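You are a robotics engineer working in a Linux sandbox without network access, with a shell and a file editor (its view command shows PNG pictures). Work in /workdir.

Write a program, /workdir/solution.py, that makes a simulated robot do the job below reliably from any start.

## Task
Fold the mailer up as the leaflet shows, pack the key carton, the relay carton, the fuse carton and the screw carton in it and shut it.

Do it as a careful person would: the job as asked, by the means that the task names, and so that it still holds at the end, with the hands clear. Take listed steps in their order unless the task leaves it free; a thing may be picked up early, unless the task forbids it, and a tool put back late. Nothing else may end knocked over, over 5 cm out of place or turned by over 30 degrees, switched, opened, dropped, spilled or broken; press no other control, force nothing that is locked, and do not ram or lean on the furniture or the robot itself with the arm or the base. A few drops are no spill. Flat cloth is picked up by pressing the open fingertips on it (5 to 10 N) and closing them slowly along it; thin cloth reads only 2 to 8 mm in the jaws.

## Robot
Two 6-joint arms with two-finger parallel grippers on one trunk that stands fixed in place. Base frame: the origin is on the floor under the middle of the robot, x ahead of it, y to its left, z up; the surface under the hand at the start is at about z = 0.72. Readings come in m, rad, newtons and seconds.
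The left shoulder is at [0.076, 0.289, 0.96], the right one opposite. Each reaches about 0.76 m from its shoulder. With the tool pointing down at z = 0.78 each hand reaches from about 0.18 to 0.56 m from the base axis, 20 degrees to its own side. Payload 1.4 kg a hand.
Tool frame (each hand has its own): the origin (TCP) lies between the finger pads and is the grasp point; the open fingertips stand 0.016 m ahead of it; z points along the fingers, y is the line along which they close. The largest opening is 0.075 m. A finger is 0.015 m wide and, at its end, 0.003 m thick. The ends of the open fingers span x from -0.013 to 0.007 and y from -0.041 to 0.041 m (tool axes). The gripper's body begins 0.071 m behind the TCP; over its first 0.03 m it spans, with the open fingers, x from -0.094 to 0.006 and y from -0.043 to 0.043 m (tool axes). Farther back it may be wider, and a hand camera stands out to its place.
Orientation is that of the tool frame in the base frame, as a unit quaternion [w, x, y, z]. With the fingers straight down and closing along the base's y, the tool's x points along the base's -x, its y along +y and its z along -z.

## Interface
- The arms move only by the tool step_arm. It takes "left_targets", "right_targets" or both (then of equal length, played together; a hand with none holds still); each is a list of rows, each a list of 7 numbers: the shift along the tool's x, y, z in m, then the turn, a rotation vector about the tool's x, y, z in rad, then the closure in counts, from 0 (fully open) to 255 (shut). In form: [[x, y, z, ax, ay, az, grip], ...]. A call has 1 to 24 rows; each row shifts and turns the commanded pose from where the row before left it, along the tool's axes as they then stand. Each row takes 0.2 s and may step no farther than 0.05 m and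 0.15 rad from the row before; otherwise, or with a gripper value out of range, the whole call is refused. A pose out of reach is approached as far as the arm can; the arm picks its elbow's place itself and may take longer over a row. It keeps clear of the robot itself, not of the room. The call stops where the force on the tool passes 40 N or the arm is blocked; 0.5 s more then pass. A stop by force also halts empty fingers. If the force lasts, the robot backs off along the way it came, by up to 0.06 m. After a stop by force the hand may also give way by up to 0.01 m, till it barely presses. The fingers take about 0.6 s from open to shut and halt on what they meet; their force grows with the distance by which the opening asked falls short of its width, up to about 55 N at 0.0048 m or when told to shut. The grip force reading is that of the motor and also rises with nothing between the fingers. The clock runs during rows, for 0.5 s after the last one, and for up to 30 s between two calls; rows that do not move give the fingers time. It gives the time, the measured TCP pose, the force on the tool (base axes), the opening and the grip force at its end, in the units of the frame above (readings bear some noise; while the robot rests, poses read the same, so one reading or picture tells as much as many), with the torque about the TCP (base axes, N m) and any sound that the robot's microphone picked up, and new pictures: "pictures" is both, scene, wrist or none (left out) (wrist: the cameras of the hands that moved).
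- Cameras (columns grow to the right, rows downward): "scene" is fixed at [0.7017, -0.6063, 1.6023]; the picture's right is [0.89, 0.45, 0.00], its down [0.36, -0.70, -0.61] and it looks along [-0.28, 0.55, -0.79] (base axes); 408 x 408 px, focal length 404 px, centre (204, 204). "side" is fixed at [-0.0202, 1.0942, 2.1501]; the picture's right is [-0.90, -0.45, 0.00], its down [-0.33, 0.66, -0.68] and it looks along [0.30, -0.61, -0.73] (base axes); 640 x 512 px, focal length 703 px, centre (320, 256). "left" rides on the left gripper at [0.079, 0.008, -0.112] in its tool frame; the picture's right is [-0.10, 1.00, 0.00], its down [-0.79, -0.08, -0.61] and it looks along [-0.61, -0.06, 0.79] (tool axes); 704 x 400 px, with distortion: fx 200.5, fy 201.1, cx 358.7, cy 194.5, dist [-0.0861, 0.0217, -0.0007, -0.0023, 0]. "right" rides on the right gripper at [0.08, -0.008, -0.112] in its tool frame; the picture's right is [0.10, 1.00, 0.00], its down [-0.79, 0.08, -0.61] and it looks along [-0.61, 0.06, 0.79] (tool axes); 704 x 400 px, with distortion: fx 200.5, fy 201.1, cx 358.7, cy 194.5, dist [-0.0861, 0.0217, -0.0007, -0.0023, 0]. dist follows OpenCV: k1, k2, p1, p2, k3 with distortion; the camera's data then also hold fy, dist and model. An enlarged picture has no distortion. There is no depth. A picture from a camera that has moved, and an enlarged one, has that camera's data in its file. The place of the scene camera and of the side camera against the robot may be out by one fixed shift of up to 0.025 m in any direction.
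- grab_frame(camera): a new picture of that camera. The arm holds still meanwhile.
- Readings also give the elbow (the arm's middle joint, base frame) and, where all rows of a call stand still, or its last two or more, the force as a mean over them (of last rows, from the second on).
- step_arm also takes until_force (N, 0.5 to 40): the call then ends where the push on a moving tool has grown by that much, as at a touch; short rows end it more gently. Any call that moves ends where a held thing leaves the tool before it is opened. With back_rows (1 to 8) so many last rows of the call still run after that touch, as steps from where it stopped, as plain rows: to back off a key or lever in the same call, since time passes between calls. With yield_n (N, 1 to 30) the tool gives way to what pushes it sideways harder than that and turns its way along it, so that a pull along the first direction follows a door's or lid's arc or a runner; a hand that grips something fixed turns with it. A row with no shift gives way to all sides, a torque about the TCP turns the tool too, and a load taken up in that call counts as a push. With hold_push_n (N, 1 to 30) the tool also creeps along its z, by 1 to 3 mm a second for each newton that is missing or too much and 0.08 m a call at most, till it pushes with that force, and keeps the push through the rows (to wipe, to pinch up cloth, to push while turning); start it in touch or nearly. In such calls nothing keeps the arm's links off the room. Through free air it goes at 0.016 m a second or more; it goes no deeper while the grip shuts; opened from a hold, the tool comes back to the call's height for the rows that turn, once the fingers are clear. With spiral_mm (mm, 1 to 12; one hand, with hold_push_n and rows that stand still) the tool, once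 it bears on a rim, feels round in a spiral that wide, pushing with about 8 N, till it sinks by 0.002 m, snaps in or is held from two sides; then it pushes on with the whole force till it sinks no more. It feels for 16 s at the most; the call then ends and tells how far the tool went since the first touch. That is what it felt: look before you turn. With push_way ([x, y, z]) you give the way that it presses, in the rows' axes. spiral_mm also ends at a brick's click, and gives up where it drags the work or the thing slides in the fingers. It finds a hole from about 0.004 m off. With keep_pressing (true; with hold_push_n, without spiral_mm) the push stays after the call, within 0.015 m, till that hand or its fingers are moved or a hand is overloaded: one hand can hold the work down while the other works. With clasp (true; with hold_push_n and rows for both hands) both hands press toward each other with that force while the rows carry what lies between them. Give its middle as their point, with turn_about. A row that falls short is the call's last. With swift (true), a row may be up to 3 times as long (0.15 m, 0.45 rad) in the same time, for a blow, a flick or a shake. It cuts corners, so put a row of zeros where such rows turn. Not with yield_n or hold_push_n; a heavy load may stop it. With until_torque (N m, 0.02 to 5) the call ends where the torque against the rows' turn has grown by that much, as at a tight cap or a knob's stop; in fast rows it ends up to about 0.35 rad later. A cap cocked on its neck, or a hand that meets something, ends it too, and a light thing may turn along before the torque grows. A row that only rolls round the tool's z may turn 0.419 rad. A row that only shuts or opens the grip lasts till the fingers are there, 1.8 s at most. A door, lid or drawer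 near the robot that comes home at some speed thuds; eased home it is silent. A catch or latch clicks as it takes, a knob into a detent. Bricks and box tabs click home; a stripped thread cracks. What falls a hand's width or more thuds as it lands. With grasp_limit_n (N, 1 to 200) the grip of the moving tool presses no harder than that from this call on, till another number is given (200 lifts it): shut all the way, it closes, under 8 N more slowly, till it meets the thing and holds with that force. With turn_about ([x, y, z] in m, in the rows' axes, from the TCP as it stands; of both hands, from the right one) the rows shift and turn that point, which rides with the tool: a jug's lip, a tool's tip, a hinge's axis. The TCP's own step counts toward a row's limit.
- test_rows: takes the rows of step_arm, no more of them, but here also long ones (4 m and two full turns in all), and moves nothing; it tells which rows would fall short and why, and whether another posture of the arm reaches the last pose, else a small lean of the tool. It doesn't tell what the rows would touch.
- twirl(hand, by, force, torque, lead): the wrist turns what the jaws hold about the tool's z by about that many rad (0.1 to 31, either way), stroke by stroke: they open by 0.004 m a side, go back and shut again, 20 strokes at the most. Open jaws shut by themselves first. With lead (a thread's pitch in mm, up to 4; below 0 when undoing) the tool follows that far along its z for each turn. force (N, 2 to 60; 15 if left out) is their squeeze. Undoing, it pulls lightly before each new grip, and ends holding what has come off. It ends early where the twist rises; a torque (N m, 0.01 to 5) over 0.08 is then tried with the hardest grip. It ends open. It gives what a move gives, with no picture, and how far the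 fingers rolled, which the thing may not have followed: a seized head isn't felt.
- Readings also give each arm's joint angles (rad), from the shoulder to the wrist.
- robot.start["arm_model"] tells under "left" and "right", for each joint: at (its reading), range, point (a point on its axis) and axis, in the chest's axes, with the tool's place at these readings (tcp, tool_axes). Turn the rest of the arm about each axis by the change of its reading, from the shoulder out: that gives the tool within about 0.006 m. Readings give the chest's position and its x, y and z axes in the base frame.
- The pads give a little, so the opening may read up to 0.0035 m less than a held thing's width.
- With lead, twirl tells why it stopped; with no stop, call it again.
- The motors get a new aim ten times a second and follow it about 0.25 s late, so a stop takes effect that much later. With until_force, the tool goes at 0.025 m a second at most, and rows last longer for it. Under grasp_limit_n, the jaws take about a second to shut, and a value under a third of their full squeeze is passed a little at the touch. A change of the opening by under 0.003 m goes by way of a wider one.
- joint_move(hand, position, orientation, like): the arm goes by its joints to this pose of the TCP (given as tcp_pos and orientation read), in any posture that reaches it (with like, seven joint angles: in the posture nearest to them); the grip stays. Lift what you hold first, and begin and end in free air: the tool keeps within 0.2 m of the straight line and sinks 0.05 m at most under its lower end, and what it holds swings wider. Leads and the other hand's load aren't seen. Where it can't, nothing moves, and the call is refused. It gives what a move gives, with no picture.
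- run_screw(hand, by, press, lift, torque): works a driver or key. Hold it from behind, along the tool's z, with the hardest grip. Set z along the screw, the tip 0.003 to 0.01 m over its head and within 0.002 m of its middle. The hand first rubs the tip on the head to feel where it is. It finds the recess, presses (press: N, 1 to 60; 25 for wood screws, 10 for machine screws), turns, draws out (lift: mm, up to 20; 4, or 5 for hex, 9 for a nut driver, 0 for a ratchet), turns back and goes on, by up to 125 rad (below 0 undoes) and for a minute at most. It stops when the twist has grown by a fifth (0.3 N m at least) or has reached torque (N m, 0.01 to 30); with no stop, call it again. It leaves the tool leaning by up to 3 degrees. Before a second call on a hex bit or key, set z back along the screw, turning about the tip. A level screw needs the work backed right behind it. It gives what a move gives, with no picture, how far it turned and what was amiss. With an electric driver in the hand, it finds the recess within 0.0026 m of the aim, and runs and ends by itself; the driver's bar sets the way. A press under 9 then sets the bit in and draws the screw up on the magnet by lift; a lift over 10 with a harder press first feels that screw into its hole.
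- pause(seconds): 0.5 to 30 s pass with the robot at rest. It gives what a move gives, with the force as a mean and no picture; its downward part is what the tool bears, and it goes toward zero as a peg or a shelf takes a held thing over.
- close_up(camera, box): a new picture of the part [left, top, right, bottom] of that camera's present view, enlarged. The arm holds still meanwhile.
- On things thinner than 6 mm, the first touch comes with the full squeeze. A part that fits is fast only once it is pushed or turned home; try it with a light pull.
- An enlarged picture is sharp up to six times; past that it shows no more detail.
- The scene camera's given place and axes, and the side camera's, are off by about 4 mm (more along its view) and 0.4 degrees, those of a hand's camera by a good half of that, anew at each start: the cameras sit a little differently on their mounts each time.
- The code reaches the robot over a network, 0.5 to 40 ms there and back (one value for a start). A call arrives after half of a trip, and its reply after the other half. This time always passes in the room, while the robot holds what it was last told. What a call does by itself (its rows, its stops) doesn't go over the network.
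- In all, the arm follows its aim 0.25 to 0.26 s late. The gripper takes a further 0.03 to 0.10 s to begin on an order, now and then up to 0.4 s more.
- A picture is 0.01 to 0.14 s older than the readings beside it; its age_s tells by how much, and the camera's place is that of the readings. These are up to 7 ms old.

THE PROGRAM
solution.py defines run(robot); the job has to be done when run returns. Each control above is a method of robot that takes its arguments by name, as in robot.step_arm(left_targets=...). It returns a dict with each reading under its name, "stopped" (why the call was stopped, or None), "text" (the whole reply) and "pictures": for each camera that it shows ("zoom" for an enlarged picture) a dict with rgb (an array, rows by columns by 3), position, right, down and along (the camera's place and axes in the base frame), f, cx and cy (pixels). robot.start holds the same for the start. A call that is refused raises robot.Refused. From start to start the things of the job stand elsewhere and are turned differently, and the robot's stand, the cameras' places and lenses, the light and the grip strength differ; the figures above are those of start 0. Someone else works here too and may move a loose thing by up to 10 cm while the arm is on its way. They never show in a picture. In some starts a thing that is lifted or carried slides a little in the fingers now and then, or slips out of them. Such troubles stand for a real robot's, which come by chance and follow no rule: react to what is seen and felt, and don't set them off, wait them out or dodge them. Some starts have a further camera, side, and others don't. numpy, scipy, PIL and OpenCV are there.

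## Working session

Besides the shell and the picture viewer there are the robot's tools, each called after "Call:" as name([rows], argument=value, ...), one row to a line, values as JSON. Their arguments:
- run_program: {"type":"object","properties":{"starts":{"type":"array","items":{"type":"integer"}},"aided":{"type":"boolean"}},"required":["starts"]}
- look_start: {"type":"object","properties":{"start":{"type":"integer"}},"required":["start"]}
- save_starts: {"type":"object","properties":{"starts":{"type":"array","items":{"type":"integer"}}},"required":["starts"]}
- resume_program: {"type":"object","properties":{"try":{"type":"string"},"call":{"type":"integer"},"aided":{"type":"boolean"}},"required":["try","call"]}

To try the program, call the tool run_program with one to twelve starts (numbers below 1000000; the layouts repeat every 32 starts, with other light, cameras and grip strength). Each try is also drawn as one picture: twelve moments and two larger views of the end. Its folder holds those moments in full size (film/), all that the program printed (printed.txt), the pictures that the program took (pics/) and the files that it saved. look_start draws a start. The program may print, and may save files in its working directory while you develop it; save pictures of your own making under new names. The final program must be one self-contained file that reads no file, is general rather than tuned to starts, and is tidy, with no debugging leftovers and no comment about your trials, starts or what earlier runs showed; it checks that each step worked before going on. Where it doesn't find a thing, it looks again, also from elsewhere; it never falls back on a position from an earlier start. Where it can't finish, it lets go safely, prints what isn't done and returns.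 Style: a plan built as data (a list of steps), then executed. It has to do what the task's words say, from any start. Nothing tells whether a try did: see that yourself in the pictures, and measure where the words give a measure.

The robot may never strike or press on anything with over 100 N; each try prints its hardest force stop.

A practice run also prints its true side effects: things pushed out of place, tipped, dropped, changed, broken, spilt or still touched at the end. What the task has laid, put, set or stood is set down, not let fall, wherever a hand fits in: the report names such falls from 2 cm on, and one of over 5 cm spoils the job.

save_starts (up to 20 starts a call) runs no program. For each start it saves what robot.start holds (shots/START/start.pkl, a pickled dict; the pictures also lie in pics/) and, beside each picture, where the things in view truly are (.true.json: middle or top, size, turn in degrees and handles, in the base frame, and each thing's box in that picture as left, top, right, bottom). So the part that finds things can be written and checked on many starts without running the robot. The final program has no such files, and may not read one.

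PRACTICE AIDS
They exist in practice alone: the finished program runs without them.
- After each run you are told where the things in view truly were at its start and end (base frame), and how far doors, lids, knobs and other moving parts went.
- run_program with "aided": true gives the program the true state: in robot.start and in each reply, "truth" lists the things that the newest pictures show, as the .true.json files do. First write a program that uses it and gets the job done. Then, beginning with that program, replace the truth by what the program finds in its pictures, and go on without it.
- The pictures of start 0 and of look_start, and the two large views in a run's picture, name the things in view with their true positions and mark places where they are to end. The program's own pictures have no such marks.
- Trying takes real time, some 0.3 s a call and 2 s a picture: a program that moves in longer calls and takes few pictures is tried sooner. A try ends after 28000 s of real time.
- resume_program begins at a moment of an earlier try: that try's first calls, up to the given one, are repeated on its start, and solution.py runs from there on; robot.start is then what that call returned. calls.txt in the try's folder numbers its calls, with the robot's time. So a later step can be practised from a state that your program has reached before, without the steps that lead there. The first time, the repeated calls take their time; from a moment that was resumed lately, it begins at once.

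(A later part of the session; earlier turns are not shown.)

```bash
cd /workdir; cat src/p8c_fold.py
```

```text
# ---------------------------------------------------------------- steps: folding the box
# Card springs back to about half of its bend, so each panel is bent well beyond square.

WALLS = span('front', 55, 115) + span('back', 55, 115)
FLOOR_HOLD = (65, -27), stance(0, 17, 86)
BACK_HOLD = (55, -15), stance(22, 5, 20)


def with_ears(wall):
    return span(wall, 0, 125) + span(f'left {wall} ear', -70, 30) + span(f'right {wall} ear', -70, 30)


def pinch_up(job, spot, outward, R, dips, tip_x, pivot, roll, press, grip):
    """Lift a flat panel's edge: one fingertip stands at `spot`, the other dips to the bench and catches the edge, and the hand rolls."""
    def rolled(angle):
        return turn((-sin(outward), cos(outward), 0), angle) @ R
    way, press = np.array([cos(outward), sin(outward), 0]), press * .82 ** job.failures('blocked')
    p, push, finger = np.array([*spot, 2]) - 1.5 * way, (0, 0, -press) - 6 * way, -np.sign(R[:, 1] @ way)
    job.go(RIGHT, to(p + (0, 0, 33), rolled(dips[job.failures('slipped') % len(dips)]), opening=OPEN, tip=(tip_x, 39 * finger, 16)), wait=2)
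    place = job.see_closely(RIGHT)
    job.go(RIGHT, [to(p + (0, 0, 7), speed=10), to(p + (0, 0, .5), push=(0, 0, -1), speed=3), to(push=(0, 0, -5)),
                   to(p, push=(0, 0, -12)), to(push=push)], place=place, wait=2)
    job.go(RIGHT, to(push=push, opening=0), place=place, grasp_limit_n=7)
    job.go(RIGHT, [to(p, rolled(-2.5), push, tip=(tip_x, pivot * finger, 16))], place=place, spin=.01, grasp_limit_n=grip)
    job.go(RIGHT, to(p, rolled(roll), push), place=place, spin=.12, wait=2)
    caught = job.arm(RIGHT).gap > 25
    job.go(RIGHT, to(p + (0, 0, 1), push=(0, 0, -10), opening=OPEN), place=place, wait=3, grasp_limit_n=200)
    job.go(RIGHT, [to(p + (0, 0, 18) + 3 * way, speed=12), to(p + (0, 0, 58), R)], place=place)
    if not caught:
        raise Trouble('the edge slipped from the fingers')


def bend_home(job, pressing):
    """Press a wall down till the fingertip is low enough."""
    for _ in range(6):
        job.go(RIGHT, pressing, speed=4, wait=4)
        if job.tip(RIGHT)[2] < 24:
            break
        pressing = pressing[-1:]
    job.relax(RIGHT)


def fold_front(job):
    def arc(angle, force=3.5, inward=0, way=None):
        way = angle if way is None else way
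        y, z = (2 - 63 * cos(angle), 63 * sin(angle) - 12) if angle <= 90 else (
            -54 * cos(angle) - 2 * sin(angle), 1.4 + 54 * sin(angle) - 2 * cos(angle))
        return to((60, y - 61.5, z), push=(0, force * sin(way) + inward * cos(angle), force * cos(way) - inward * sin(angle)))
    if job.angles['front'] > 72:
        return
    if job.angles['front'] < 9:
        job.release()
        job.go(RIGHT, to((40, -50, 100), stance(0, 0, 180), tip=TIP, opening=OPEN))
        pinch_up(job, (40, -50), -90, stance(0, 0, 180), dips=(3.5, 4.8, 2.8), tip_x=1, pivot=35, roll=-35, press=20, grip=12)
    job.hold(RIGHT, [to((60, -134, 60), stance(0, 12, 180), tip=(1, 37.5, 16), opening=OPEN), to((60, -134, 40))], (65, 25), leaning(32, 165, 90))
    job.go(RIGHT, to((60, -130, 4), speed=8))
    job.go(RIGHT, [arc(15, 0, 5), arc(25, 3, 4), arc(35, 3, 3), arc(45, 3.5, 2), arc(55), arc(65)], speed=5)
    job.steer(RIGHT, [arc(80, 4), arc(92, 4.2), arc(105, 4.5), arc(116, 5), arc(126, 5), arc(134, 5.5, 0, 136)], speed=8)
    bend_home(job, [arc(146, 14, 0, 160), arc(155, 27, 0, 170)])
    job.go(RIGHT, [arc(angle, 0) for angle in (158, 140, 120, 100, 85)] + [to((60, -85, 49)), to((60, -90, 110))], speed=12)
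    job.rest()
    job.see(with_ears('front'))
    job.expect('front', 72, 108)


def see_back(job):
    """With the floor held down, look at the back wall and the lid from the side."""
    job.hold(RIGHT, [to((230, 60, 130), stance(35, 10, 90), opening=0, tip=TIP), to((240, 130, 120), stance(40, 10, 90))], *BACK_HOLD)
    job.see(with_ears('back') + span('right wing', -5, 50))


def start_back(job):
    """Lift the edge of a wing, get a finger under it, and raise the lid and the back wall with it."""
    def hand(lean, heading, swing):
        return turn((1, 0, 0), swing) @ turn((0, 0, 1), heading) @ stance(lean)

    def under(angle, force):
        p, axes = on('back', (97, 190, -2), {'back': angle})
        return to(p, hand(55 + angle / 10, min(0, angle / 5 - 20), .55 * angle), axes[:, 2] * force)
    if job.angles['back'] > 18:
        return
    if job.angles['back'] < 5 and job.angles['right wing'] < 10:
        job.release()
        job.go(RIGHT, to((120, 120, 110), leaning(25, 90, 90), opening=OPEN))
        pinch_up(job, (76, 197), 0, leaning(30, 90, 90), dips=(1.8, 2.8, 1), tip_x=6, pivot=36.5, roll=-26, press=16, grip=10)
    job.hold(RIGHT, to((175, 190, 70), hand(55, -20, 0), tip=(1, -39, 16), opening=OPEN), *BACK_HOLD)
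    job.go(RIGHT, [to((165, 190, 30)), to((160, 190, 3), speed=6)], wait=2)
    job.go(RIGHT, to((97, 190, 3), push=(-1, 0, 0), speed=3))
    job.go(RIGHT, [under(angle, 1.5) for angle in (10, 20, 30, 45, 60, 72, 86)], speed=12)
    job.go(RIGHT, [under(angle, 0) for angle in (72, 60, 45, 35, 28)] + [to(on('back', (200, 190, -8), {'back': 28})[0])], speed=25)
    see_back(job)
    job.expect('back', 18, 115)


BACK_SWING = (  # wall angle, x, radius, depth, stance
    (10, 90, 124, 3, 57, 17, 79), (15, 90, 126, 3, 55, 21, 76), (35, 75, 136, 3, 55, 18, 78), (60, 75, 145, 3, 58, 4, 87),
    (80, 75, 140, 3, 50, -3, 95), (95, 75, 130, 4, 38, -3, 102), (110, 72, 105, 5, 30, 0, 105), (122, 70, 80, 5, 30, 0, 105),
    (133, 65, 56, 5, 30, 0, 105), (148, 65, 55, 4, 26, 0, 105), (162, 65, 55, 3, 22, 0, 105))


def fold_back(job):
    def behind(angle, force=0, way=None, out=0):
        (x, radius, depth, *lean), way = lookup(BACK_SWING, angle), angle if way is None else way
        return to(on('back', (x + out, 61.5 + radius, -depth), {'back': angle})[0], stance(*lean),
                  (0, -force * sin(way), force * cos(way)), opening=0, tip=TIP)
    if 80 < job.angles['back'] < 105:
        return
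    job.hold(RIGHT, [to((225, 160, 80), stance(50, 15, 80)), behind(10, out=90)], (180, -15), stance(28))
    job.go(RIGHT, [behind(angle, np.interp(angle, (30, 90), (0, 2))) for angle in (10, 15, 35, 50, 65, 80, 95)], speed=15)
    job.steer(RIGHT, [behind(110, 2.2, 112), behind(122, 3, 128), behind(128, 3.7, 136), behind(134, 5, 145)], speed=10)
    bend_home(job, [behind(146, 14, 162), behind(155, 27, 170)])
    job.go(RIGHT, [behind(angle) for angle in (158, 145, 133, 122, 110, 95, 80)] + [to((210, 95, 125), stance(45, 5))], speed=15)
    job.go(RIGHT, REST)
    job.rest()
    job.see(with_ears('back'))
    job.expect('back', 80, 105)


EAR_SWING = {  # ear angle, depth, stance
    'back': ((-60, 24, 40, 0, 75), (-45, 19, 40, 0, 75), (-15, 9, 40, 0, 75), (15, 5, 40, 3, 75), (45, 5, 40, 10, 72),
             (75, 5, 40, 20, 60), (105, 4, 40, 30, 50), (135, 3, 38, 37, 42), (170, 3, 30, 42, 28)),
    'front': ((-60, 8, 5, 15, 185), (-45, 6, 5, 15, 185), (-15, 6, 15, 15, 190), (15, 5, 30, 10, 190), (45, 5, 40, 10, 190),
              (75, 5, 45, 10, 190), (105, 5, 45, 8, 190), (135, 6, 40, 0, 185), (170, 4, 30, -10, 180))}


def fold_ear(job, side, wall):
    def behind(angle, force=0, clear=0, **more):
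        depth, *lean = lookup(EAR_SWING[wall], angle)
        p, axes = on(f'right {wall} ear', (145, 81.5 * rear, -depth - clear), {wall: 86 - 6 * (angle > 130) * (force > 0), f'right {wall} ear': angle})
        return to(p, stance(*lean), axes[:, 2] * force, opening=0, tip=TIP, **more)
    rear, name = 1 if wall == 'back' else -1, f'{hand_of(side)} {wall} ear'
    start = behind(-48, 0, 4, speed=6 if rear > 0 else 15)
    if rear > 0:
        ready = [to((195, 65, 95), stance(35, 12, 75), opening=0, tip=TIP), to((166, 112, 66), stance(38, 10, 75)),
                 to(start['p'] + (24, 10, 26), stance(40, 4, 75), speed=14)]
    else:
        ready = [to((170, -30, 130), stance(20, 10, 140), opening=0, tip=TIP), to(start['p'] + (0, -4, 75), start['R'])]
    job.hold(side, ready + [start], (180, -15), stance(28))
    job.go(side, [behind(angle, 1.3) for angle in (*range(-35, 146, 20), 160, 174)], speed=8, wait=2)
    job.go(side, [behind(angle) for angle in (150, 125, 105, 85, 65)] + [to((160, 25 * rear, 50), speed=15), REST | dict(speed=25)], speed=12, wait=2)
    job.angles[name] = 90
    job.see(WALLS + span(name, -60, 130))
    job.expect(name, 72, 115)


def take_front(job, side, x, z, force, lean=0):
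    """Grip the front wall from above."""
    job.release()
    y = -62 - z * cos(job.angles['front'])
    job.go(side, [to((x + 55, -55, 125), stance(0, 0, 145), opening=50, tip=TIP), to((x, y - 3, 95), stance(0, 0, 180)),
                  to((x, y, z), stance(lean, 0, 180), speed=20)], wait=2)
    job.go(side, to(opening=20), wait=2)
    if job.grip(side, force) < .8:
        raise Trouble('the front wall was missed')


def leave_front(job, side):
    job.go(side, to())
    job.open(side, 34)
    job.go(side, [to((*job.aim(side)[:2], 100), stance(0, 0, 180), speed=25), to((150, -50, 125), stance(10, 0, 135)), REST])


def square_front(job):
    """Grip the front wall and stand it upright."""
    if 86 < job.angles['front'] < 95:
        return
    take_front(job, LEFT, 40, 25, 15)
    job.go(LEFT, to((40, -63, 25), stance(0, -4, 180), (0, 0, -1)), wait=4)
    leave_front(job, LEFT)
    job.rest()
    job.see(WALLS)
    job.expect('front', 82 - 5 * job.failures(), 97)


def square_back(job):
    """Grip a wing, stand the back wall upright by it and straighten the wing."""
    def wing(wall, angle, out=0, **more):
        p = on('right wing', (108, 192, 1.4), {'back': wall, 'right wing': angle})[0]
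        R = panel_frames({'back': max(wall, 85), 'right wing': angle})['right wing'][:3, :3] @ turn((1, 0, 0), -90) @ stance(25, 0, 0)
        return to(p - R[:, 2] * out, R, tip=TIP, **more)
    wall = job.angles['back']
    job.hold(RIGHT, to((210, 20, 170), stance(20, 0, 45), opening=OPEN, tip=TIP), *FLOOR_HOLD)
    job.go(RIGHT, [wing(wall, 5, 65), wing(wall, 5, speed=20)], wait=2)
    job.go(RIGHT, wing(wall, 5, opening=20), wait=2)
    job.grip(RIGHT, 15)
    job.go(RIGHT, wing(88, -20), spin=.06, speed=8, wait=4)
    job.go(RIGHT, wing(88, -2), spin=.06, wait=2)
    job.open(RIGHT, 50)
    job.go(RIGHT, [wing(88, -2, 80, speed=25), to((220, 0, 150), stance(25, 10, 60)), REST], wait=2)
    job.see(WALLS)
    job.expect('back', 82 - 5 * job.failures(), 97)


def on_inner(outer, top, inner, radius, lean, force=0, drag=0, opening=0, depth=0, forward=25, face=0):
    """A waypoint for the shut fingers, or the one nearer to the box's middle, on the outside of the inner side wall."""
    p, axes = on('right inner', (173.2 + radius, -12, -depth), {'right outer': outer, 'right top': top, 'right inner': inner})
    return to(p, stance(lean, forward), axes[:, 2] * force + axes[:, 0] * drag, opening, (1, opening / 2 + face, 16))


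def flap_angles(job, side):
    return [job.angles[name] for name in flap_creases(hand_of(side))]


def under_flap(angle, radius, force=0, out=0, **more):
    """The shut fingers under a straight side flap that stands at this angle."""
    point = on_inner(angle, 6, 4, radius, np.interp(angle, (20, 90), (52, 25)), force, -.3 * force,
                     depth=max(3, (60 - radius) * sin(45 - angle)), forward=np.interp(angle, (20, 60), (15, 25)))
    return point | dict(p=np.maximum(point['p'] + (out, 0, 0), (0, -99, 8)), **more)


def start_side(job, side):
    """While the other hand tips the box by its front wall, get under a side flap and bend it up."""
    def tipping(lift, force):
        return to((68, -62, 34 + lift), stance(lift / 4, 0, 180), (0, 0, -force))
    if flap_angles(job, side)[0] < 18:
        take_front(job, -side, 68, 34, 200)
        job.go(side, [to((265, -12, 70), stance(45, 15), opening=0, tip=TIP), under_flap(0, 45, out=38, speed=15)], tipping(19, -1.5), speed=20, wait=2)
        job.go(side, under_flap(0, 45), speed=8)
        job.go(side, other=[tipping(0, 2), tipping(0, 12)], speed=4)
        job.go(side, [under_flap(angle, 45, 1) for angle in range(12, 81, 11)], speed=15)
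        job.go(side, [under_flap(angle, 45) for angle in (65, 50, 35, 25)] + [to((265, -12, 50)), to((255, -20, 125), stance(40, 10))], speed=20)
        leave_front(job, -side)
        job.rest()
        job.see(WALLS + flap_shapes(hand_of(side), most=20))
    job.expect(flap_creases(hand_of(side))[0], 18, 100)


def raise_side(job, side):
    """Stand the outer wall up, and push the inner wall over till it lies level."""
    outer = flap_angles(job, side)[0]
    job.hold(side, [to((260, -12, 125), stance(45, 15), opening=0, tip=TIP), under_flap(outer - 5, 22, out=75)], *FLOOR_HOLD)
    job.go(side, [under_flap(outer - 5, 22, speed=15)] + [under_flap(angle, 22, 1.5) for angle in np.linspace(outer + 5, 91, 5)], speed=12)
    job.steer(side, [on_inner(91, top, 15, 22, lean, force, opening=opening, face=2) for top, lean, opening, force in (
        (30, 25, 30, 3.5), (45, 24, 60, 4), (60, 22, 70, 4.5), (75, 20, 70, 4.5), (88, 18, 70, 4.5))], speed=5)
    job.steer(side, [rolling(15, 32, 3.5), rolling(18, 42, 3)], speed=6)


def stand_side(job, side):
    """Stand a side wall up again that has sprung back, and get the other finger over its inner wall."""
    def behind(angle, force=0, out=0):
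        p, axes = on('right outer', (158, -12, -out), {'right outer': angle})
        return to(p, stance(min(115 - angle, 68), 15), axes[:, 2] * force, OPEN, (1, -OPEN / 2, 16))
    outer = flap_angles(job, side)[0]
    job.hold(side, [to((230, -12, 70), stance(50, 15), opening=OPEN, tip=(1, -OPEN / 2, 16)), behind(outer, out=25)], *FLOOR_HOLD)
    job.go(side, [behind(angle, 2.5) for angle in np.linspace(outer, 91, 5)], speed=8)
    job.go(side, to((106, -12, 56), stance(30, 25), (-2.5, 0, 0), 60, (1, -30, 16)), wait=2)
    job.steer(side, [rolling(5, 48, 2), rolling(15, 50)], speed=6)


def rolling(angle, radius, force=2.5):
    """One finger presses the inner wall down while the other keeps the outer wall up."""
    lean = np.interp(angle, (14, 40), (15, 0))
    opening = np.clip((106.5 - on_inner(90, 90, angle, radius, lean)['p'][0]) / cos(lean), 8, OPEN)
    return on_inner(90, 90, angle, radius, lean, force, .5, opening)


def roll_side(job, side):
    job.steer(side, [rolling(25, 50), rolling(38, 50), rolling(50, 50)], speed=7)
    job.relax(side)
    job.go(side, [rolling(62, 50, 2), rolling(74, 50, 1)], speed=8)
    job.go(side, to((93, -12, 12), stance(0, 25), (0, 0, -1), tip=TIP), wait=2)


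def lock_side(job, side):
    """Squeeze both walls together till the tabs are over their slots; then, gripping lightly, push down till they click."""
    for force in (36, 200, 200, 200):
        job.grip(side, force)
        job.go(side, to((99, -12, 13)), wait=2)
        if job.arm(side).gap < 11:
            break
    if not 6.5 < job.arm(side).gap < 11:
        raise Trouble('the inner wall does not go home')
    for lean in (0, -3, -6):
        job.open(side, 12)
        job.go(side, to((99, -12, 22), stance(0, 25)), speed=5)
        job.open(side, 8)
        for force in (13, 19, 24):
            job.go(side, to(R=stance(lean, 25), push=(0, 0, -force)), wait=2)
            if job.clicks or job.tip(side)[2] < 10:
                break
        job.go(side, to((99, -12, job.tip(side)[2])))
        if job.clicks:
            break
    job.open(side, 35)
    job.go(side, [to((100, -25, 100), speed=20), to((130, -20, 120))])


def fold_side(job, side):
    outer, top, inner = flap_angles(job, side)
    if outer < 82:
        job.clicks = 0
        (raise_side if top + inner < 66 else stand_side)(job, side)
        roll_side(job, side)
        lock_side(job, side)
    elif not job.clicks:
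        job.hold(side, [to((130, -20, 120), stance(0, 25), opening=40, tip=TIP), to((99, -25, 90)), to((99, -12, 20), speed=12)], *FLOOR_HOLD)
        lock_side(job, side)
    job.rest()
    if not job.clicks:
        raise Trouble('the tabs did not click')
    job.angles.update(dict.fromkeys(flap_creases(hand_of(side)), 90))
    job.see(WALLS + span(f'{hand_of(side)} outer', 30, 100))
    job.expect(f'{hand_of(side)} outer', 82, 98)


def press_ridge(job, side):
    """Press on a side wall, so that its tabs go right home and its top lies level."""
    def ridge(x, z, force=0, **more):
        return to((x, -2, z), stance(0, 12, 35), (0, 0, -force), opening=0, tip=(3, 0, 16), **more)
    job.go(side, [to((110, -10, 110), stance(0, 15, 45), opening=0, tip=TIP), ridge(98, 90)])
    for x in (98, 95.5):
        job.go(side, [ridge(x, 74, speed=8), ridge(x, 67, 2, speed=3), ridge(x, 66, 18)], wait=3)
        job.go(side, [ridge(x, 67), ridge(x, 74)])
    job.go(side, ridge(98, 110))
    job.rest()
    job.see(WALLS)


def carry(job, spot, near=35):
    """Draw the mailer by its front wall to this spot, square to the robot."""
    goal = flat_frame(max(spot[0], job.bench.edge + 80), spot[1], -90)
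    for _ in range(3):
        if distance(job.place, goal) < near and job.place[0, 3] > goal[0, 3] - 15:
            return
        side = LEFT if job.place[1, 3] > -130 else RIGHT
        take_front(job, side, 68, 34, 200)
        job.go(side, to((68, -62, 36)))
        job.place = goal
        job.go(side, [to((68, -62, 36), stance(0, 0, 180)), to((68, -62, 33))], speed=12, spin=.05, wait=2, carrying=True)
        leave_front(job, side)
        job.rest()
        job.see(WALLS)
    raise Trouble('the mailer is not at the working place')
```

```bash
cd /workdir; cat src/p5a_track.py; cat src/p9_plan.py
```

```text
# ---------------------------------------------------------------- seeing the folded mailer

CORNER = np.array([250, 140])


def make_labels():
    labels = np.full((500, 460), -1, np.int8)
    for i, name in enumerate(NAMES):
        cv2.fillPoly(labels, [np.round((PANELS[name][3] + CORNER)[:, ::-1] * 16).astype(np.int32)], i, shift=4)
    return labels


def carried_by(name, crease):
    return name is not None and (name == crease or carried_by(PANELS[name][0], crease))


LABELS = make_labels()
CARRIED = np.array([[carried_by(name, crease) for crease in NAMES] for name in NAMES])


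def first_hits(frames, eye, P):
    """How far beyond each point the ray from the eye first meets a panel."""
    back = np.linalg.inv(frames)
    start, way = back[:, None, :3, :3] @ eye + back[:, None, :3, 3], (P - eye) @ back[:, :3, :3].transpose(0, 2, 1)
    t = (CARD / 2 - start[..., 2]) / (way[..., 2] + 1e-9)
    i, j = np.moveaxis(np.clip(start[..., :2] + t[..., None] * way[..., :2] + CORNER + .5, 0, (499, 459)).astype(int), -1, 0)
    met = (t > 0) & (LABELS[i, j] == np.arange(len(frames))[:, None])
    return np.where(met, t - 1, np.inf).min(0) * np.linalg.norm(P - eye, axis=1)


class Outline:
    """The edges of the chosen panels that a camera sees, with T the mailer's pose in the camera's frame."""

    def __init__(self, view, T, angles, chosen):
        self.view, frames, eye = view, np.array(list(panel_frames(angles).values())), inv(T)[:3, 3]
        edges = EDGES[chosen[EDGES[:, 0].astype(int)]]
        F = frames[edges[:, 0].astype(int)]
        P = (F @ np.c_[edges[:, 1:3], np.full((len(F), 2), (CARD / 2, 1))][..., None])[:, :3, 0]
        along, up = (F[:, :3, :2] @ edges[:, 3:5, None])[..., 0], F[:, :3, 2]
        facing = np.sign(((eye - P) * up).sum(1, keepdims=True))
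        P = P - up * facing * np.sign(((eye - P) * np.cross(along, up)).sum(1, keepdims=True)) * CARD / 2
        out = unit(np.cross(along * facing, eye - P))
        beyond = first_hits(frames, eye, P + 3 * out)
        seen = (beyond > np.where(edges[:, 5], 1e6, 12)) & view.holds(apply(T, P), 6)
        self.P, self.out, self.panel, self.on_card = P[seen], out[seen], edges[seen, 0].astype(int), beyond[seen] < 1e6
        self.u, self.n = view.outline(apply(T, self.P), (along * facing)[seen] @ T[:3, :3].T)

    def strength(self, s):
        """How much the picture looks like the edge at these offsets along the normals, and its inner colours."""
        inner, outer = (self.view.sample(self.u[:, None] + self.n[:, None] * (s + k)[:, None]) for k in (-1.2, 1.2))
        dark = (outer.max(-1) < 70) & (np.abs(warmth(outer)) < .04)
        against_bench = (warmth(inner) - warmth(outer)) / .25 * (warmth(inner) > .02) * (warmth(outer) < .06) * ~dark
        against_card = np.abs(np.log((inner[..., 0] + 5) / (outer[..., 0] + 5))) / .5 * (np.minimum(warmth(inner), warmth(outer)) > .06)
        return np.where(self.on_card[:, None], against_card, against_bench), inner

    def evidence(self):
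        """How well the edges suit the picture; edges that coincide in it count once."""
        strength, inner = self.strength(np.arange(-2, 2.1))
        score = np.minimum(strength.max(1) * (1 + self.on_card), 1) - np.where(self.on_card, .2, .35) - (warmth(inner[:, 0]) < -.08)
        crowd = np.exp(-cdist(self.u, self.u, 'sqeuclidean') / 18).sum(1)
        return (score / crowd).sum()

    def offsets(self, radius):
        """For each point, the offset in pixels at which the picture has its edge, and a weight."""
        s = np.arange(-radius, radius + .1, .5)
        strength = self.strength(s)[0]
        strength = cv2.blur(strength.astype(np.float32), (3, 1)) if len(strength) else strength
        k = (strength * np.exp(-.5 * (s / radius) ** 2)).argmax(1)
        best = strength[np.arange(len(k)), k]
        return s[k], np.clip(best * 2 - .5, 0, 1) * (np.abs(s[k]) < radius) * np.where(self.on_card, .3, 1)


class Track:
    """The mailer's place and crease angles, fitted to views whose cameras may each be a little off."""

    def __init__(self, views, place, angles):
        self.views, self.place, self.angles = views, place, dict(angles)
        self.errors, self.share = np.zeros((len(views), 6)), 0

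    def poses(self):
        return [twist(e) @ inv(v.pose) @ self.place for v, e in zip(self.views, self.errors)]

    def evidence(self, chosen, angles=()):
        return sum(Outline(v, T, self.angles | dict(angles), chosen).evidence() for v, T in zip(self.views, self.poses()))

    def scan(self, guesses, chosen):
        """Take the guess at some crease angles that suits the pictures best."""
        self.angles.update(max(guesses, key=lambda guess: self.evidence(chosen, guess) - sum(abs(a - self.angles[name]) for name, a in guess.items()) / 50))

    def search(self):
        """Look for the mailer's silhouette far and wide."""
        outlines = [Outline(v, T, self.angles, np.ones(len(NAMES), bool)) for v, T in zip(self.views, self.poses())]
        shifts, best = np.c_[np.mgrid[-120:121:8, -120:121:8].reshape(2, -1).T, np.zeros(31 * 31)], []
        for yaw in range(-36, 37, 4):
            score = 0
            for o, sign in itertools.product(outlines, (1, -1)):
                rgb = o.view.colours(apply(self.place, apply(flat_frame(0, 0, yaw, 0), (o.P - 7 * sign * o.out)[~o.on_card][::3]) + shifts[:, None]))
                score = score + sign * (is_card(rgb) * 1. - (warmth(rgb) < -.08)).sum(1)
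            best.append((score.max(), *shifts[score.argmax(), :2], yaw))
        self.place = self.place @ flat_frame(*max(best)[1:], 0)
        return self

    def refine(self, chosen, radii, loose=()):
        n, held = len(NAMES) + 2, np.array([self.angles[name] for name in NAMES[1:]])
        prior = np.r_[[30, 30, 10], [8 if name in loose else 1.5 for name in NAMES[1:]], np.tile([1.5] * 3 + [.007] * 3, len(self.views))] ** -2.
        for radius in radii:
            frames, now = panel_frames(self.angles), np.array([self.angles[name] for name in NAMES[1:]])
            H, g, counts = np.diag(prior), -prior * np.r_[0, 0, 0, now - held, self.errors.ravel()], np.zeros(2)
            for k, (view, T) in enumerate(zip(self.views, self.poses())):
                o = Outline(view, T, self.angles, chosen)
                (miss, weight), Q = o.offsets(radius), apply(T, o.P)
                slope = np.stack([((view.project(Q + e * .1) - o.u) * o.n).sum(1) * 10 for e in np.eye(3)], 1)
                local, J = slope @ T[:3, :3], np.zeros((len(Q), len(prior)))
                J[:, :3] = np.c_[local[:, :2], np.radians(np.cross(o.P, local)[:, 2])]
                for j, name in enumerate(NAMES[1:], 1):
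                    F, (_, point, way, _) = frames[name], PANELS[name]
                    J[:, j + 2] = np.radians(np.cross(o.P - apply(F, (*point, CARD / 2)), local) @ F[:3, :2] @ way) * CARRIED[o.panel, j]
                J[:, n + 6 * k:n + 6 * k + 6] = np.c_[slope, np.cross(Q, slope)]
                robust = weight / (1 + (miss / max(1, radius / 2.5)) ** 2) / max(4, radius)
                H, g = H + J.T @ (J * robust[:, None]), g + J.T @ (robust * miss)
                clear = ~o.on_card & (np.abs(warmth(view.sample(o.u - 2 * o.n))) > .04)
                counts += ((weight > .2) & (np.abs(miss) < 1.6) & clear).sum(), clear.sum()
            step = np.linalg.solve(H, g)
            self.place, self.errors = self.place @ flat_frame(*step[:3], z=0), self.errors + step[n:].reshape(-1, 6)
            self.angles.update(zip(NAMES[1:], now + step[3:n]))
            self.found, self.share = counts[0], counts[0] / max(counts[1], 1)

    def fit(self, loose):
        """`loose` are lists of guesses at the creases that may have moved, parents first."""
        def without(later):
            return ~CARRIED[:, [NAMES.index(name) for name in creases_in(later)]].any(1)
        self.refine(without(loose), (16, 12, 8, 5, 3))
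        for i, guesses in enumerate(loose):
            self.scan(guesses, without(loose[i + 1:]))
        self.refine(without([]), (8, 5, 3, 3), creases_in(loose))
        return self


def span(name, low, high):
    return [[{name: angle} for angle in np.arange(low, high + 1, 2.5)]]


def creases_in(loose):
    return list(dict.fromkeys(name for guesses in loose for name in guesses[0]))


def flap_creases(hand):
    return [f'{hand} {name}' for name in ('outer', 'top', 'inner')]


def flap_shapes(hand, most=130):
    """A side flap bends at the top crease before it does at the inner one."""
    shapes = [(outer, min(bend, 56), max(bend - 56, 2)) for outer in range(0, 92, 6) for bend in range(2, most, 10)]
    return [[dict(zip(flap_creases(hand), shape)) for shape in shapes + [(90, 90, 90)]]]


# ---------------------------------------------------------------- the plan

Step = namedtuple('Step', 'title action arguments sight back', defaults=((), None, 0))
TRIES = 5
LID = span('back', 60, 115) + span('lid', -20, 95) + span('left wing', 0, 140) + span('right wing', 0, 140) + span('tuck', 0, 120)
PLAN = [
    Step('find the mailer and the cartons', survey),
    Step('choose the working place', plan_route),
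    *[Step(f'clear the way of the {name} carton', clear, (name,)) for name in CARTONS],
    Step('slide the blank to the working place', slide, (), [], back=len(CARTONS) + 1),
    Step('fold the front wall up', fold_front, (), with_ears('front'), back=1),
    Step('lift the back wall', start_back, (), see_back),
    Step('fold the back wall up', fold_back, (), see_back, back=1),
    Step('bring the mailer within reach of both hands', carry, (STATION,), WALLS),
    *[Step(f'fold the {hand_of(side)} {wall} ear in', fold_ear, (side, wall), WALLS + span(f'{hand_of(side)} {wall} ear', -60, 130))
      for side in (RIGHT, LEFT) for wall in ('back', 'front')],
    *[Step(f'bend the {hand_of(side)} side flap up', start_side, (side,), WALLS + flap_shapes(hand_of(side))) for side in (RIGHT, LEFT)],
    Step('square the front wall', square_front, (), WALLS),
    Step('square the back wall', square_back, (), WALLS),
    *[Step(f'fold the {hand_of(side)} side wall up and lock it', fold_side, (side,), flap_shapes(hand_of(side))) for side in (RIGHT, LEFT)],
    *[Step(f'press the {hand_of(side)} side wall home', press_ridge, (side,), WALLS) for side in (RIGHT, LEFT)],
    Step('bring the box in front of the robot', carry, (PACKING,), WALLS),
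    *[Step(f'pack the {name} carton', pack, (name,), []) for name in CARTONS],
    Step('fold the right wing', fold_wing, (RIGHT,), LID),
    Step('fold the left wing and the tuck flap', fold_tuck, (), LID),
    Step('swing the lid down', swing_lid, (), span('lid', -20, 95), back=1),
    Step('press the lid shut', press_lid, (), span('lid', -20, 95))]


def attempt(job, title, action, *arguments):
    """Tells what went wrong, if anything did."""
    try:
        action(job, *arguments)
    except (Trouble, job.robot.Refused) as trouble:
        print(f'Could not {title}: {trouble}')
        return repr(trouble)
    return None


def execute(job, plan, done=0):
    """Do the steps in turn. After a failure the hands let go, and the work resumes `back` steps earlier."""
    troubles = defaultdict(list)
    while done < len(plan):
        step, job.troubles = plan[done], troubles[done]
        trouble = attempt(job, step.title, step.action, *step.arguments)
        if not trouble:
            done += 1
            continue
        job.troubles.append(trouble)
        if all(attempt(job, 'get a clear view', Job.recover, step.sight) for _ in range(3)) or job.failures() == TRIES:
            break
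        done -= step.back
    return plan[done:]


def run(robot):
    job = Job(robot)
    left = execute(job, PLAN)
    if left:
        attempt(job, 'get the hands clear', Job.recover, None)
    print('Not done: ' + '; '.join(step.title for step in left) if left else 'The mailer is folded, packed and shut.')
```

```bash
cd /workdir; ls runs/097_start210 runs/097_start210/pics runs/097_start200/pics; cat runs/097_start210/printed.txt; tail -30 runs/097_start210/calls.txt
```

```text
runs/097_start200/pics:
000_left.json
000_left.png
000_right.json
000_right.png
000_scene.json
000_scene.png
000_side.json
000_side.png
001_scene.json
001_scene.png
002_left.json
002_left.png
003_right.json
003_right.png
005_left.json
005_left.png
006_right.json
006_right.png
009_left.json
009_left.png
010_right.json
010_right.png
012_left.json
012_left.png
013_right.json
013_right.png
016_left.json
016_left.png
017_right.json
017_right.png
019_left.json
019_left.png
020_right.json
020_right.png
023_left.json
023_left.png
024_right.json
024_right.png
029_left.json
029_left.png
036_left.json
036_left.png
041_left.json
041_left.png
046_right.json
046_right.png
054_right.json
054_right.png
059_right.json
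059_right.png
064_right.json
064_right.png
071_right.json
071_right.png
076_right.json
076_right.png
081_right.json
081_right.png
087_right.json
087_right.png
092_right.json
092_right.png
096_left.json
096_left.png
097_right.json
097_right.png
111_left.json
111_left.png
112_right.json
112_right.png
115_left.json
115_left.png
116_right.json
116_right.png
125_left.json
125_left.png
126_right.json
126_right.png
128_left.json
128_left.png
129_right.json
129_right.png
137_left.json
137_left.png
138_right.json
138_right.png
143_right.json
143_right.png
167_left.json
167_left.png
168_right.json
168_right.png
171_right.json
171_right.png
188_right.json
188_right.png
190_right.json
190_right.png
192_right.json
192_right.png
203_right.json
203_right.png
205_right.json
205_right.png
208_right.json
208_right.png
219_right.json
219_right.png
221_right.json
221_right.png
223_right.json
223_right.png
234_right.json
234_right.png
236_right.json
236_right.png
238_right.json
238_right.png

runs/097_start210:
calls.txt
film
film.png
pics
printed.txt
solution.py

runs/097_start210/pics:
000_left.json
000_left.png
000_right.json
000_right.png
000_scene.json
000_scene.png
000_side.json
000_side.png
001_scene.json
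001_scene.png
002_left.json
002_left.png
003_right.json
003_right.png
005_left.json
005_left.png
006_right.json
006_right.png
009_left.json
009_left.png
010_right.json
010_right.png
012_left.json
012_left.png
013_right.json
013_right.png
016_left.json
016_left.png
017_right.json
017_right.png
019_left.json
019_left.png
020_right.json
020_right.png
023_left.json
023_left.png
024_right.json
024_right.png
030_right.json
030_right.png
038_right.json
038_right.png
043_right.json
043_right.png
048_left.json
048_left.png
056_left.json
056_left.png
061_left.json
061_left.png
067_right.json
067_right.png
069_right.json
069_right.png
071_right.json
071_right.png
078_right.json
078_right.png
083_right.json
083_right.png
087_left.json
087_left.png
088_right.json
088_right.png
105_left.json
105_left.png
106_right.json
106_right.png
110_right.json
110_right.png
135_left.json
135_left.png
136_right.json
136_right.png
139_right.json
139_right.png
157_right.json
157_right.png
159_right.json
159_right.png
161_right.json
161_right.png
173_right.json
173_right.png
175_right.json
175_right.png
177_right.json
177_right.png
188_right.json
188_right.png
190_right.json
190_right.png
193_right.json
193_right.png
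204_right.json
204_right.png
206_right.json
206_right.png
208_right.json
208_right.png
Could not lift the back wall: the mailer is not seen
Could not get a clear view: the mailer is not seen
Could not get a clear view: the mailer is not seen
Could not get a clear view: the mailer is not seen
Not done: lift the back wall; fold the back wall up; bring the mailer within reach of both hands; fold the right back ear in; fold the right front ear in; fold the left back ear in; fold the left front ear in; bend the right side flap up; bend the left side flap up; square the front wall; square the back wall; fold the right side wall up and lock it; fold the left side wall up and lock it; press the right side wall home; press the left side wall home; bring the box in front of the robot; pack the key carton; pack the relay carton; pack the fuse carton; pack the screw carton; fold the right wing; fold the left wing and the tuck flap; swing the lid down; press the lid shut
151 286.0 s step_arm
152 289.6 s step_arm
153 295.3 s step_arm
154 296.8 s step_arm
155 296.8 s grab_frame
156 299.4 s step_arm
157 299.4 s grab_frame
158 301.8 s step_arm
159 301.8 s grab_frame
160 304.1 s step_arm
161 305.1 s pause
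162 306.5 s step_arm
163 307.6 s step_arm
164 309.9 s step_arm
165 311.2 s step_arm
166 314.8 s step_arm
167 320.4 s step_arm
168 321.9 s step_arm
169 321.9 s grab_frame
170 324.4 s step_arm
171 324.4 s grab_frame
172 327.0 s step_arm
173 327.0 s grab_frame
174 329.6 s step_arm
175 330.6 s pause
176 331.9 s step_arm
177 333.1 s step_arm
178 335.3 s step_arm
179 336.6 s step_arm
180 340.2 s step_arm
```

```bash
cd /workdir; python3 - <<'E'
import cv2,numpy as np
a=[cv2.imread(f'runs/097_start210/pics/{n}_right.png') for n in (157,159,161)]+[cv2.imread(f'runs/097_start200/pics/{n}_right.png') for n in (188,190,192)]
cv2.imwrite('/tmp/m.png',np.vstack([np.hstack([a[0],a[3]]),np.hstack([a[1],a[4]]),np.hstack([a[2],a[5]])]))
E
cat src/p6_rig.py; sed -n 1,80p src/p4_see.py
```

```text
# ---------------------------------------------------------------- moving


class Trouble(Exception):
    """A step cannot be done."""


def to(p=None, R=None, push=(0, 0, 0), opening=None, tip=None, speed=None):
    """A waypoint: where the tool's point `tip` goes, the tool's orientation, its push in N and the opening."""
    return dict(p=p, R=R, push=np.array(push, float), opening=opening, tip=tip, speed=speed)


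def as_list(path):
    return path if isinstance(path, list) else [path]


def row_between(A, B, opening):
    v = untwist(inv(A) @ B)
    return [*map(float, v[:3] / 1e3), *map(float, v[3:]), int(round(255 * (1 - opening / OPEN)))]


def in_rows(sent, script):
    """The script, a list of {hand: (pose, opening)}, with steps put in where a row would be too long."""
    rows = []
    for order in script:
        steps = [untwist(inv(sent[h]) @ T) for h, (T, _) in order.items()]
        n = int(max(max(np.linalg.norm(v[:3]) / 49, np.linalg.norm(v[3:]) / .148) for v in steps)) + 1
        rows += [{h: (blend(sent[h], T, i / n), opening) for h, (T, opening) in order.items()} for i in range(1, n + 1)]
        sent = {h: T for h, (T, _) in order.items()}
    return rows


class Rig:
    """The robot: both arms, moved along waypoints, and its cameras."""

    def __init__(self, robot):
        self.robot = robot
        self.arms = {h: Arm(robot.start, h) for h in HANDS}
        self.clicks = 0

    def call(self, control, **arguments):
        reply = getattr(self.robot, control)(**arguments)
        if 'left_tcp_pos' in reply:
            for arm in self.arms.values():
                arm.read(reply)
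            self.clicks += reply['text'].partition('heard:')[2].count('click')
        return reply

    def views(self, reply):
        return [View(picture, self.arms.get(name)) for name, picture in reply['pictures'].items()]

    def look(self, *cameras):
        return [self.views(self.call('grab_frame', camera=c))[0] for c in cameras]

    def orders(self, arm, path, place, speed, spin):
        """The commanded poses and openings, row by row, that take one arm along its waypoints."""
        orders = []
        for point in path:
            arm.tip = arm.tip if point['tip'] is None else np.array(point['tip'], float)
            arm.opening = arm.opening if point['opening'] is None else point['opening']
            A, push = arm.aim @ frame(arm.tip), place[:3, :3] @ point['push']
            B = frame(A[:3, 3] if point['p'] is None else apply(place, point['p']),
                      A[:3, :3] if point['R'] is None else place[:3, :3] @ point['R'])
            for A, B in arm.legs(A, B):
                v = untwist(inv(A) @ B)
                n = int(max(np.linalg.norm(v[:3]) / (point['speed'] or speed), np.linalg.norm(v[3:]) / spin,
                            np.linalg.norm(push - arm.push) / 4) * .999) + 1
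                for t in np.arange(1, n + 1) / n:
                    arm.aim = blend(A, B, t) @ frame(-arm.tip)
                    orders.append((arm.command(arm.aim, arm.push + (push - arm.push) * t), arm.opening))
                arm.push = push
        return orders

    def move(self, place, paths, speed=35, spin=.13, wait=1, **options):
        """Play waypoints, given per hand in the frame `place`; speed and spin are per row."""
        orders = {h: self.orders(self.arms[h], as_list(p), place, speed, spin) for h, p in paths.items()}
        self.play([{h: o[min(i, len(o) - 1)] for h, o in orders.items()} for i in range(max(map(len, orders.values())) + wait)], **options)

    def play(self, script, carrying=False, **options):
        """Send the script. A row that falls a little short is passed over, and so is card leaving a finger, unless a hand is carrying."""
        while script:
            sent = {h: arm.sent for h, arm in self.arms.items()}
            script = in_rows(sent, script)
            rows = {h + '_targets': [row_between(A, *order[h]) for A, order in zip([sent[h]] + [order[h][0] for order in script], script[:24])]
                    for h in script[0]}
            reply = self.call('step_arm', **rows, **options)
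            if reply['stopped']:
                for hand, arm in self.arms.items():
                    arm.sent, arm.adrift = read_pose(reply, hand), True
                slip = re.search(r'row (\d+).*left the tool', reply['stopped'])
                if carrying or not slip:
                    raise Trouble(reply['stopped'])
                script = [{h: (sent[h], arm.opening) for h, arm in self.arms.items()} | order for order in script[int(slip[1]):] or script[-1:]]
                continue
            short = re.search(r'out of reach.*?row (\d+).*short by ([\d.]+) m', reply['text'])
            played = int(short[1]) if short else min(len(script), 24)
            for hand, (T, _) in script[played - 1].items():
                self.arms[hand].sent = T
                self.arms[hand].adrift |= bool(short)
            if 'out of reach' in reply['text'] and not (short and float(short[2]) < .0065):
                raise Trouble('a pose was out of reach')
            script = script[played:]

    def anchor(self):
        """After a stop the arms hold commands that are known only roughly: give them exact ones. For free air only."""
        for hand, arm in self.arms.items():
            if arm.adrift:
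                x, y, z, w = Rotation.from_matrix(arm.sent[:3, :3]).as_quat()
                self.call('joint_move', hand=hand, position=list(map(float, arm.sent[:3, 3] / 1e3)), orientation=list(map(float, (w, x, y, z))))
                arm.adrift = False

    def halt(self):
        """Stop pushing, and take up the aims from where the arms are."""
        self.call('pause', seconds=.5)
        for arm in self.arms.values():
            arm.restart()
        self.move(np.eye(4), {h: to() for h in HANDS})

    def draw_back(self):
        """Let go and draw both hands back."""
        self.halt()
        self.move(np.eye(4), {h: to(opening=min(a.gap + 20, OPEN) * (a.gap > 1)) for h, a in self.arms.items()}, wait=2, grasp_limit_n=200)
        self.move(np.eye(4), {h: to(apply(a.aim, a.tip - (0, 0, 30)) + (0, -12 * a.side, 45)) for h, a in self.arms.items()}, speed=12)
        self.anchor()
# ---------------------------------------------------------------- pictures

BENCH_COLOUR = np.array([.232, .343, .425], np.float32)


def bench_colour(image):
    pixels = image[::4, ::4].reshape(-1, 3)
    bench = pixels[warmth(pixels) < -.1]
    return np.median(bench, 0) if len(bench) > 300 else 2.5 * np.median(pixels) * BENCH_COLOUR


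def without_cast(rgb):
    """The picture smoothed, and its colours scaled to those of white light."""
    image = cv2.GaussianBlur(rgb.astype(np.float32), (0, 0), .6)
    bench = bench_colour(image)
    return image * np.clip(BENCH_COLOUR * bench.sum() / bench, .7, 1.4)


class View:
    """A picture with its camera; `pose` is the camera's place in the base frame."""

    def __init__(self, picture, arm=None):
        self.arm, self.rgb = arm, picture['rgb']
        self.image = without_cast(self.rgb)
        self.focal = np.array([picture['f'], picture.get('fy', picture['f'])])
        self.centre = np.array([picture['cx'], picture['cy']]) - .5
        self.dist = np.array(picture.get('dist', np.zeros(4)), float)
        if arm:
            self.q, self.gap, self.pose = arm.q, arm.gap, arm.pose() @ arm.mount
        else:
            axes = np.column_stack([picture['right'], picture['down'], picture['along']])
            self.pose = frame(np.array(picture['position']) * 1e3, Rotation.from_matrix(axes).as_matrix())

    def project(self, P):
        """Pixels of points given in the camera's frame."""
        x, y = np.moveaxis(np.clip(P[..., :2] / np.maximum(P[..., 2:], 1), -3, 3), -1, 0)
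        k1, k2, p1, p2 = self.dist[:4]
        r = x * x + y * y
        s = 1 + k1 * r + k2 * r * r
        x, y = x * s + 2 * p1 * x * y + p2 * (r + 2 * x * x), y * s + p1 * (r + 2 * y * y) + 2 * p2 * x * y
        return np.stack([x, y], -1) * self.focal + self.centre

    def holds(self, P, border=3):
        u = self.project(P)
        return (P[..., 2] > 20) & (u > border).all(-1) & (u < np.array(self.rgb.shape[1::-1]) - 1 - border).all(-1)

    def colours(self, points):
        """The colours at points of the base frame; black where they are out of the picture."""
        P = apply(inv(self.pose), points)
        return self.sample(self.project(P)) * self.holds(P)[..., None]

    def sample(self, u):
        flat = u.reshape(-1, 2).astype(np.float32)
        padded = np.vstack([flat, np.zeros((-len(flat) % 256 + 256, 2), np.float32)]).reshape(-1, 256, 2)
        values = cv2.remap(self.image, padded, None, cv2.INTER_LINEAR, borderMode=cv2.BORDER_REPLICATE)
        return values.reshape(-1, 3)[:len(flat)].reshape(*u.shape[:-1], 3)

    def outline(self, P, D):
        """Pixels and picture normals of edge points P with directions D, in the camera's frame."""
        u = self.project(P)
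        t = unit(self.project(P + D * .1) - u)
        return u, np.stack([-t[..., 1], t[..., 0]], -1)


def warmth(rgb):
    """Above 0 on card, below 0 on the bench."""
    return (rgb[..., 0] - rgb[..., 2]) / (rgb.sum(-1) + 30)


def is_card(rgb):
    r, g, b = np.moveaxis(rgb, -1, 0)
    return (warmth(rgb) > .07) & (g - b > .25 * (r - b)) & (g - b < .85 * (r - b))


def find_blank(views, near=None):
    """Match the blank's shape to the card and bench colours of the views, laid out on the bench."""
    cell, half = (5, 64) if near is None else (3, 106)
    centre, span = (np.array([400, -80]), 70) if near is None else (near[:2, 3], 22)
    grid = np.moveaxis(np.mgrid[-span - half:span + half + 1, -span - half:span + half + 1], 0, -1) * cell + centre
    points = np.dstack([grid, np.full(grid.shape[:2], BENCH + CARD)])
```

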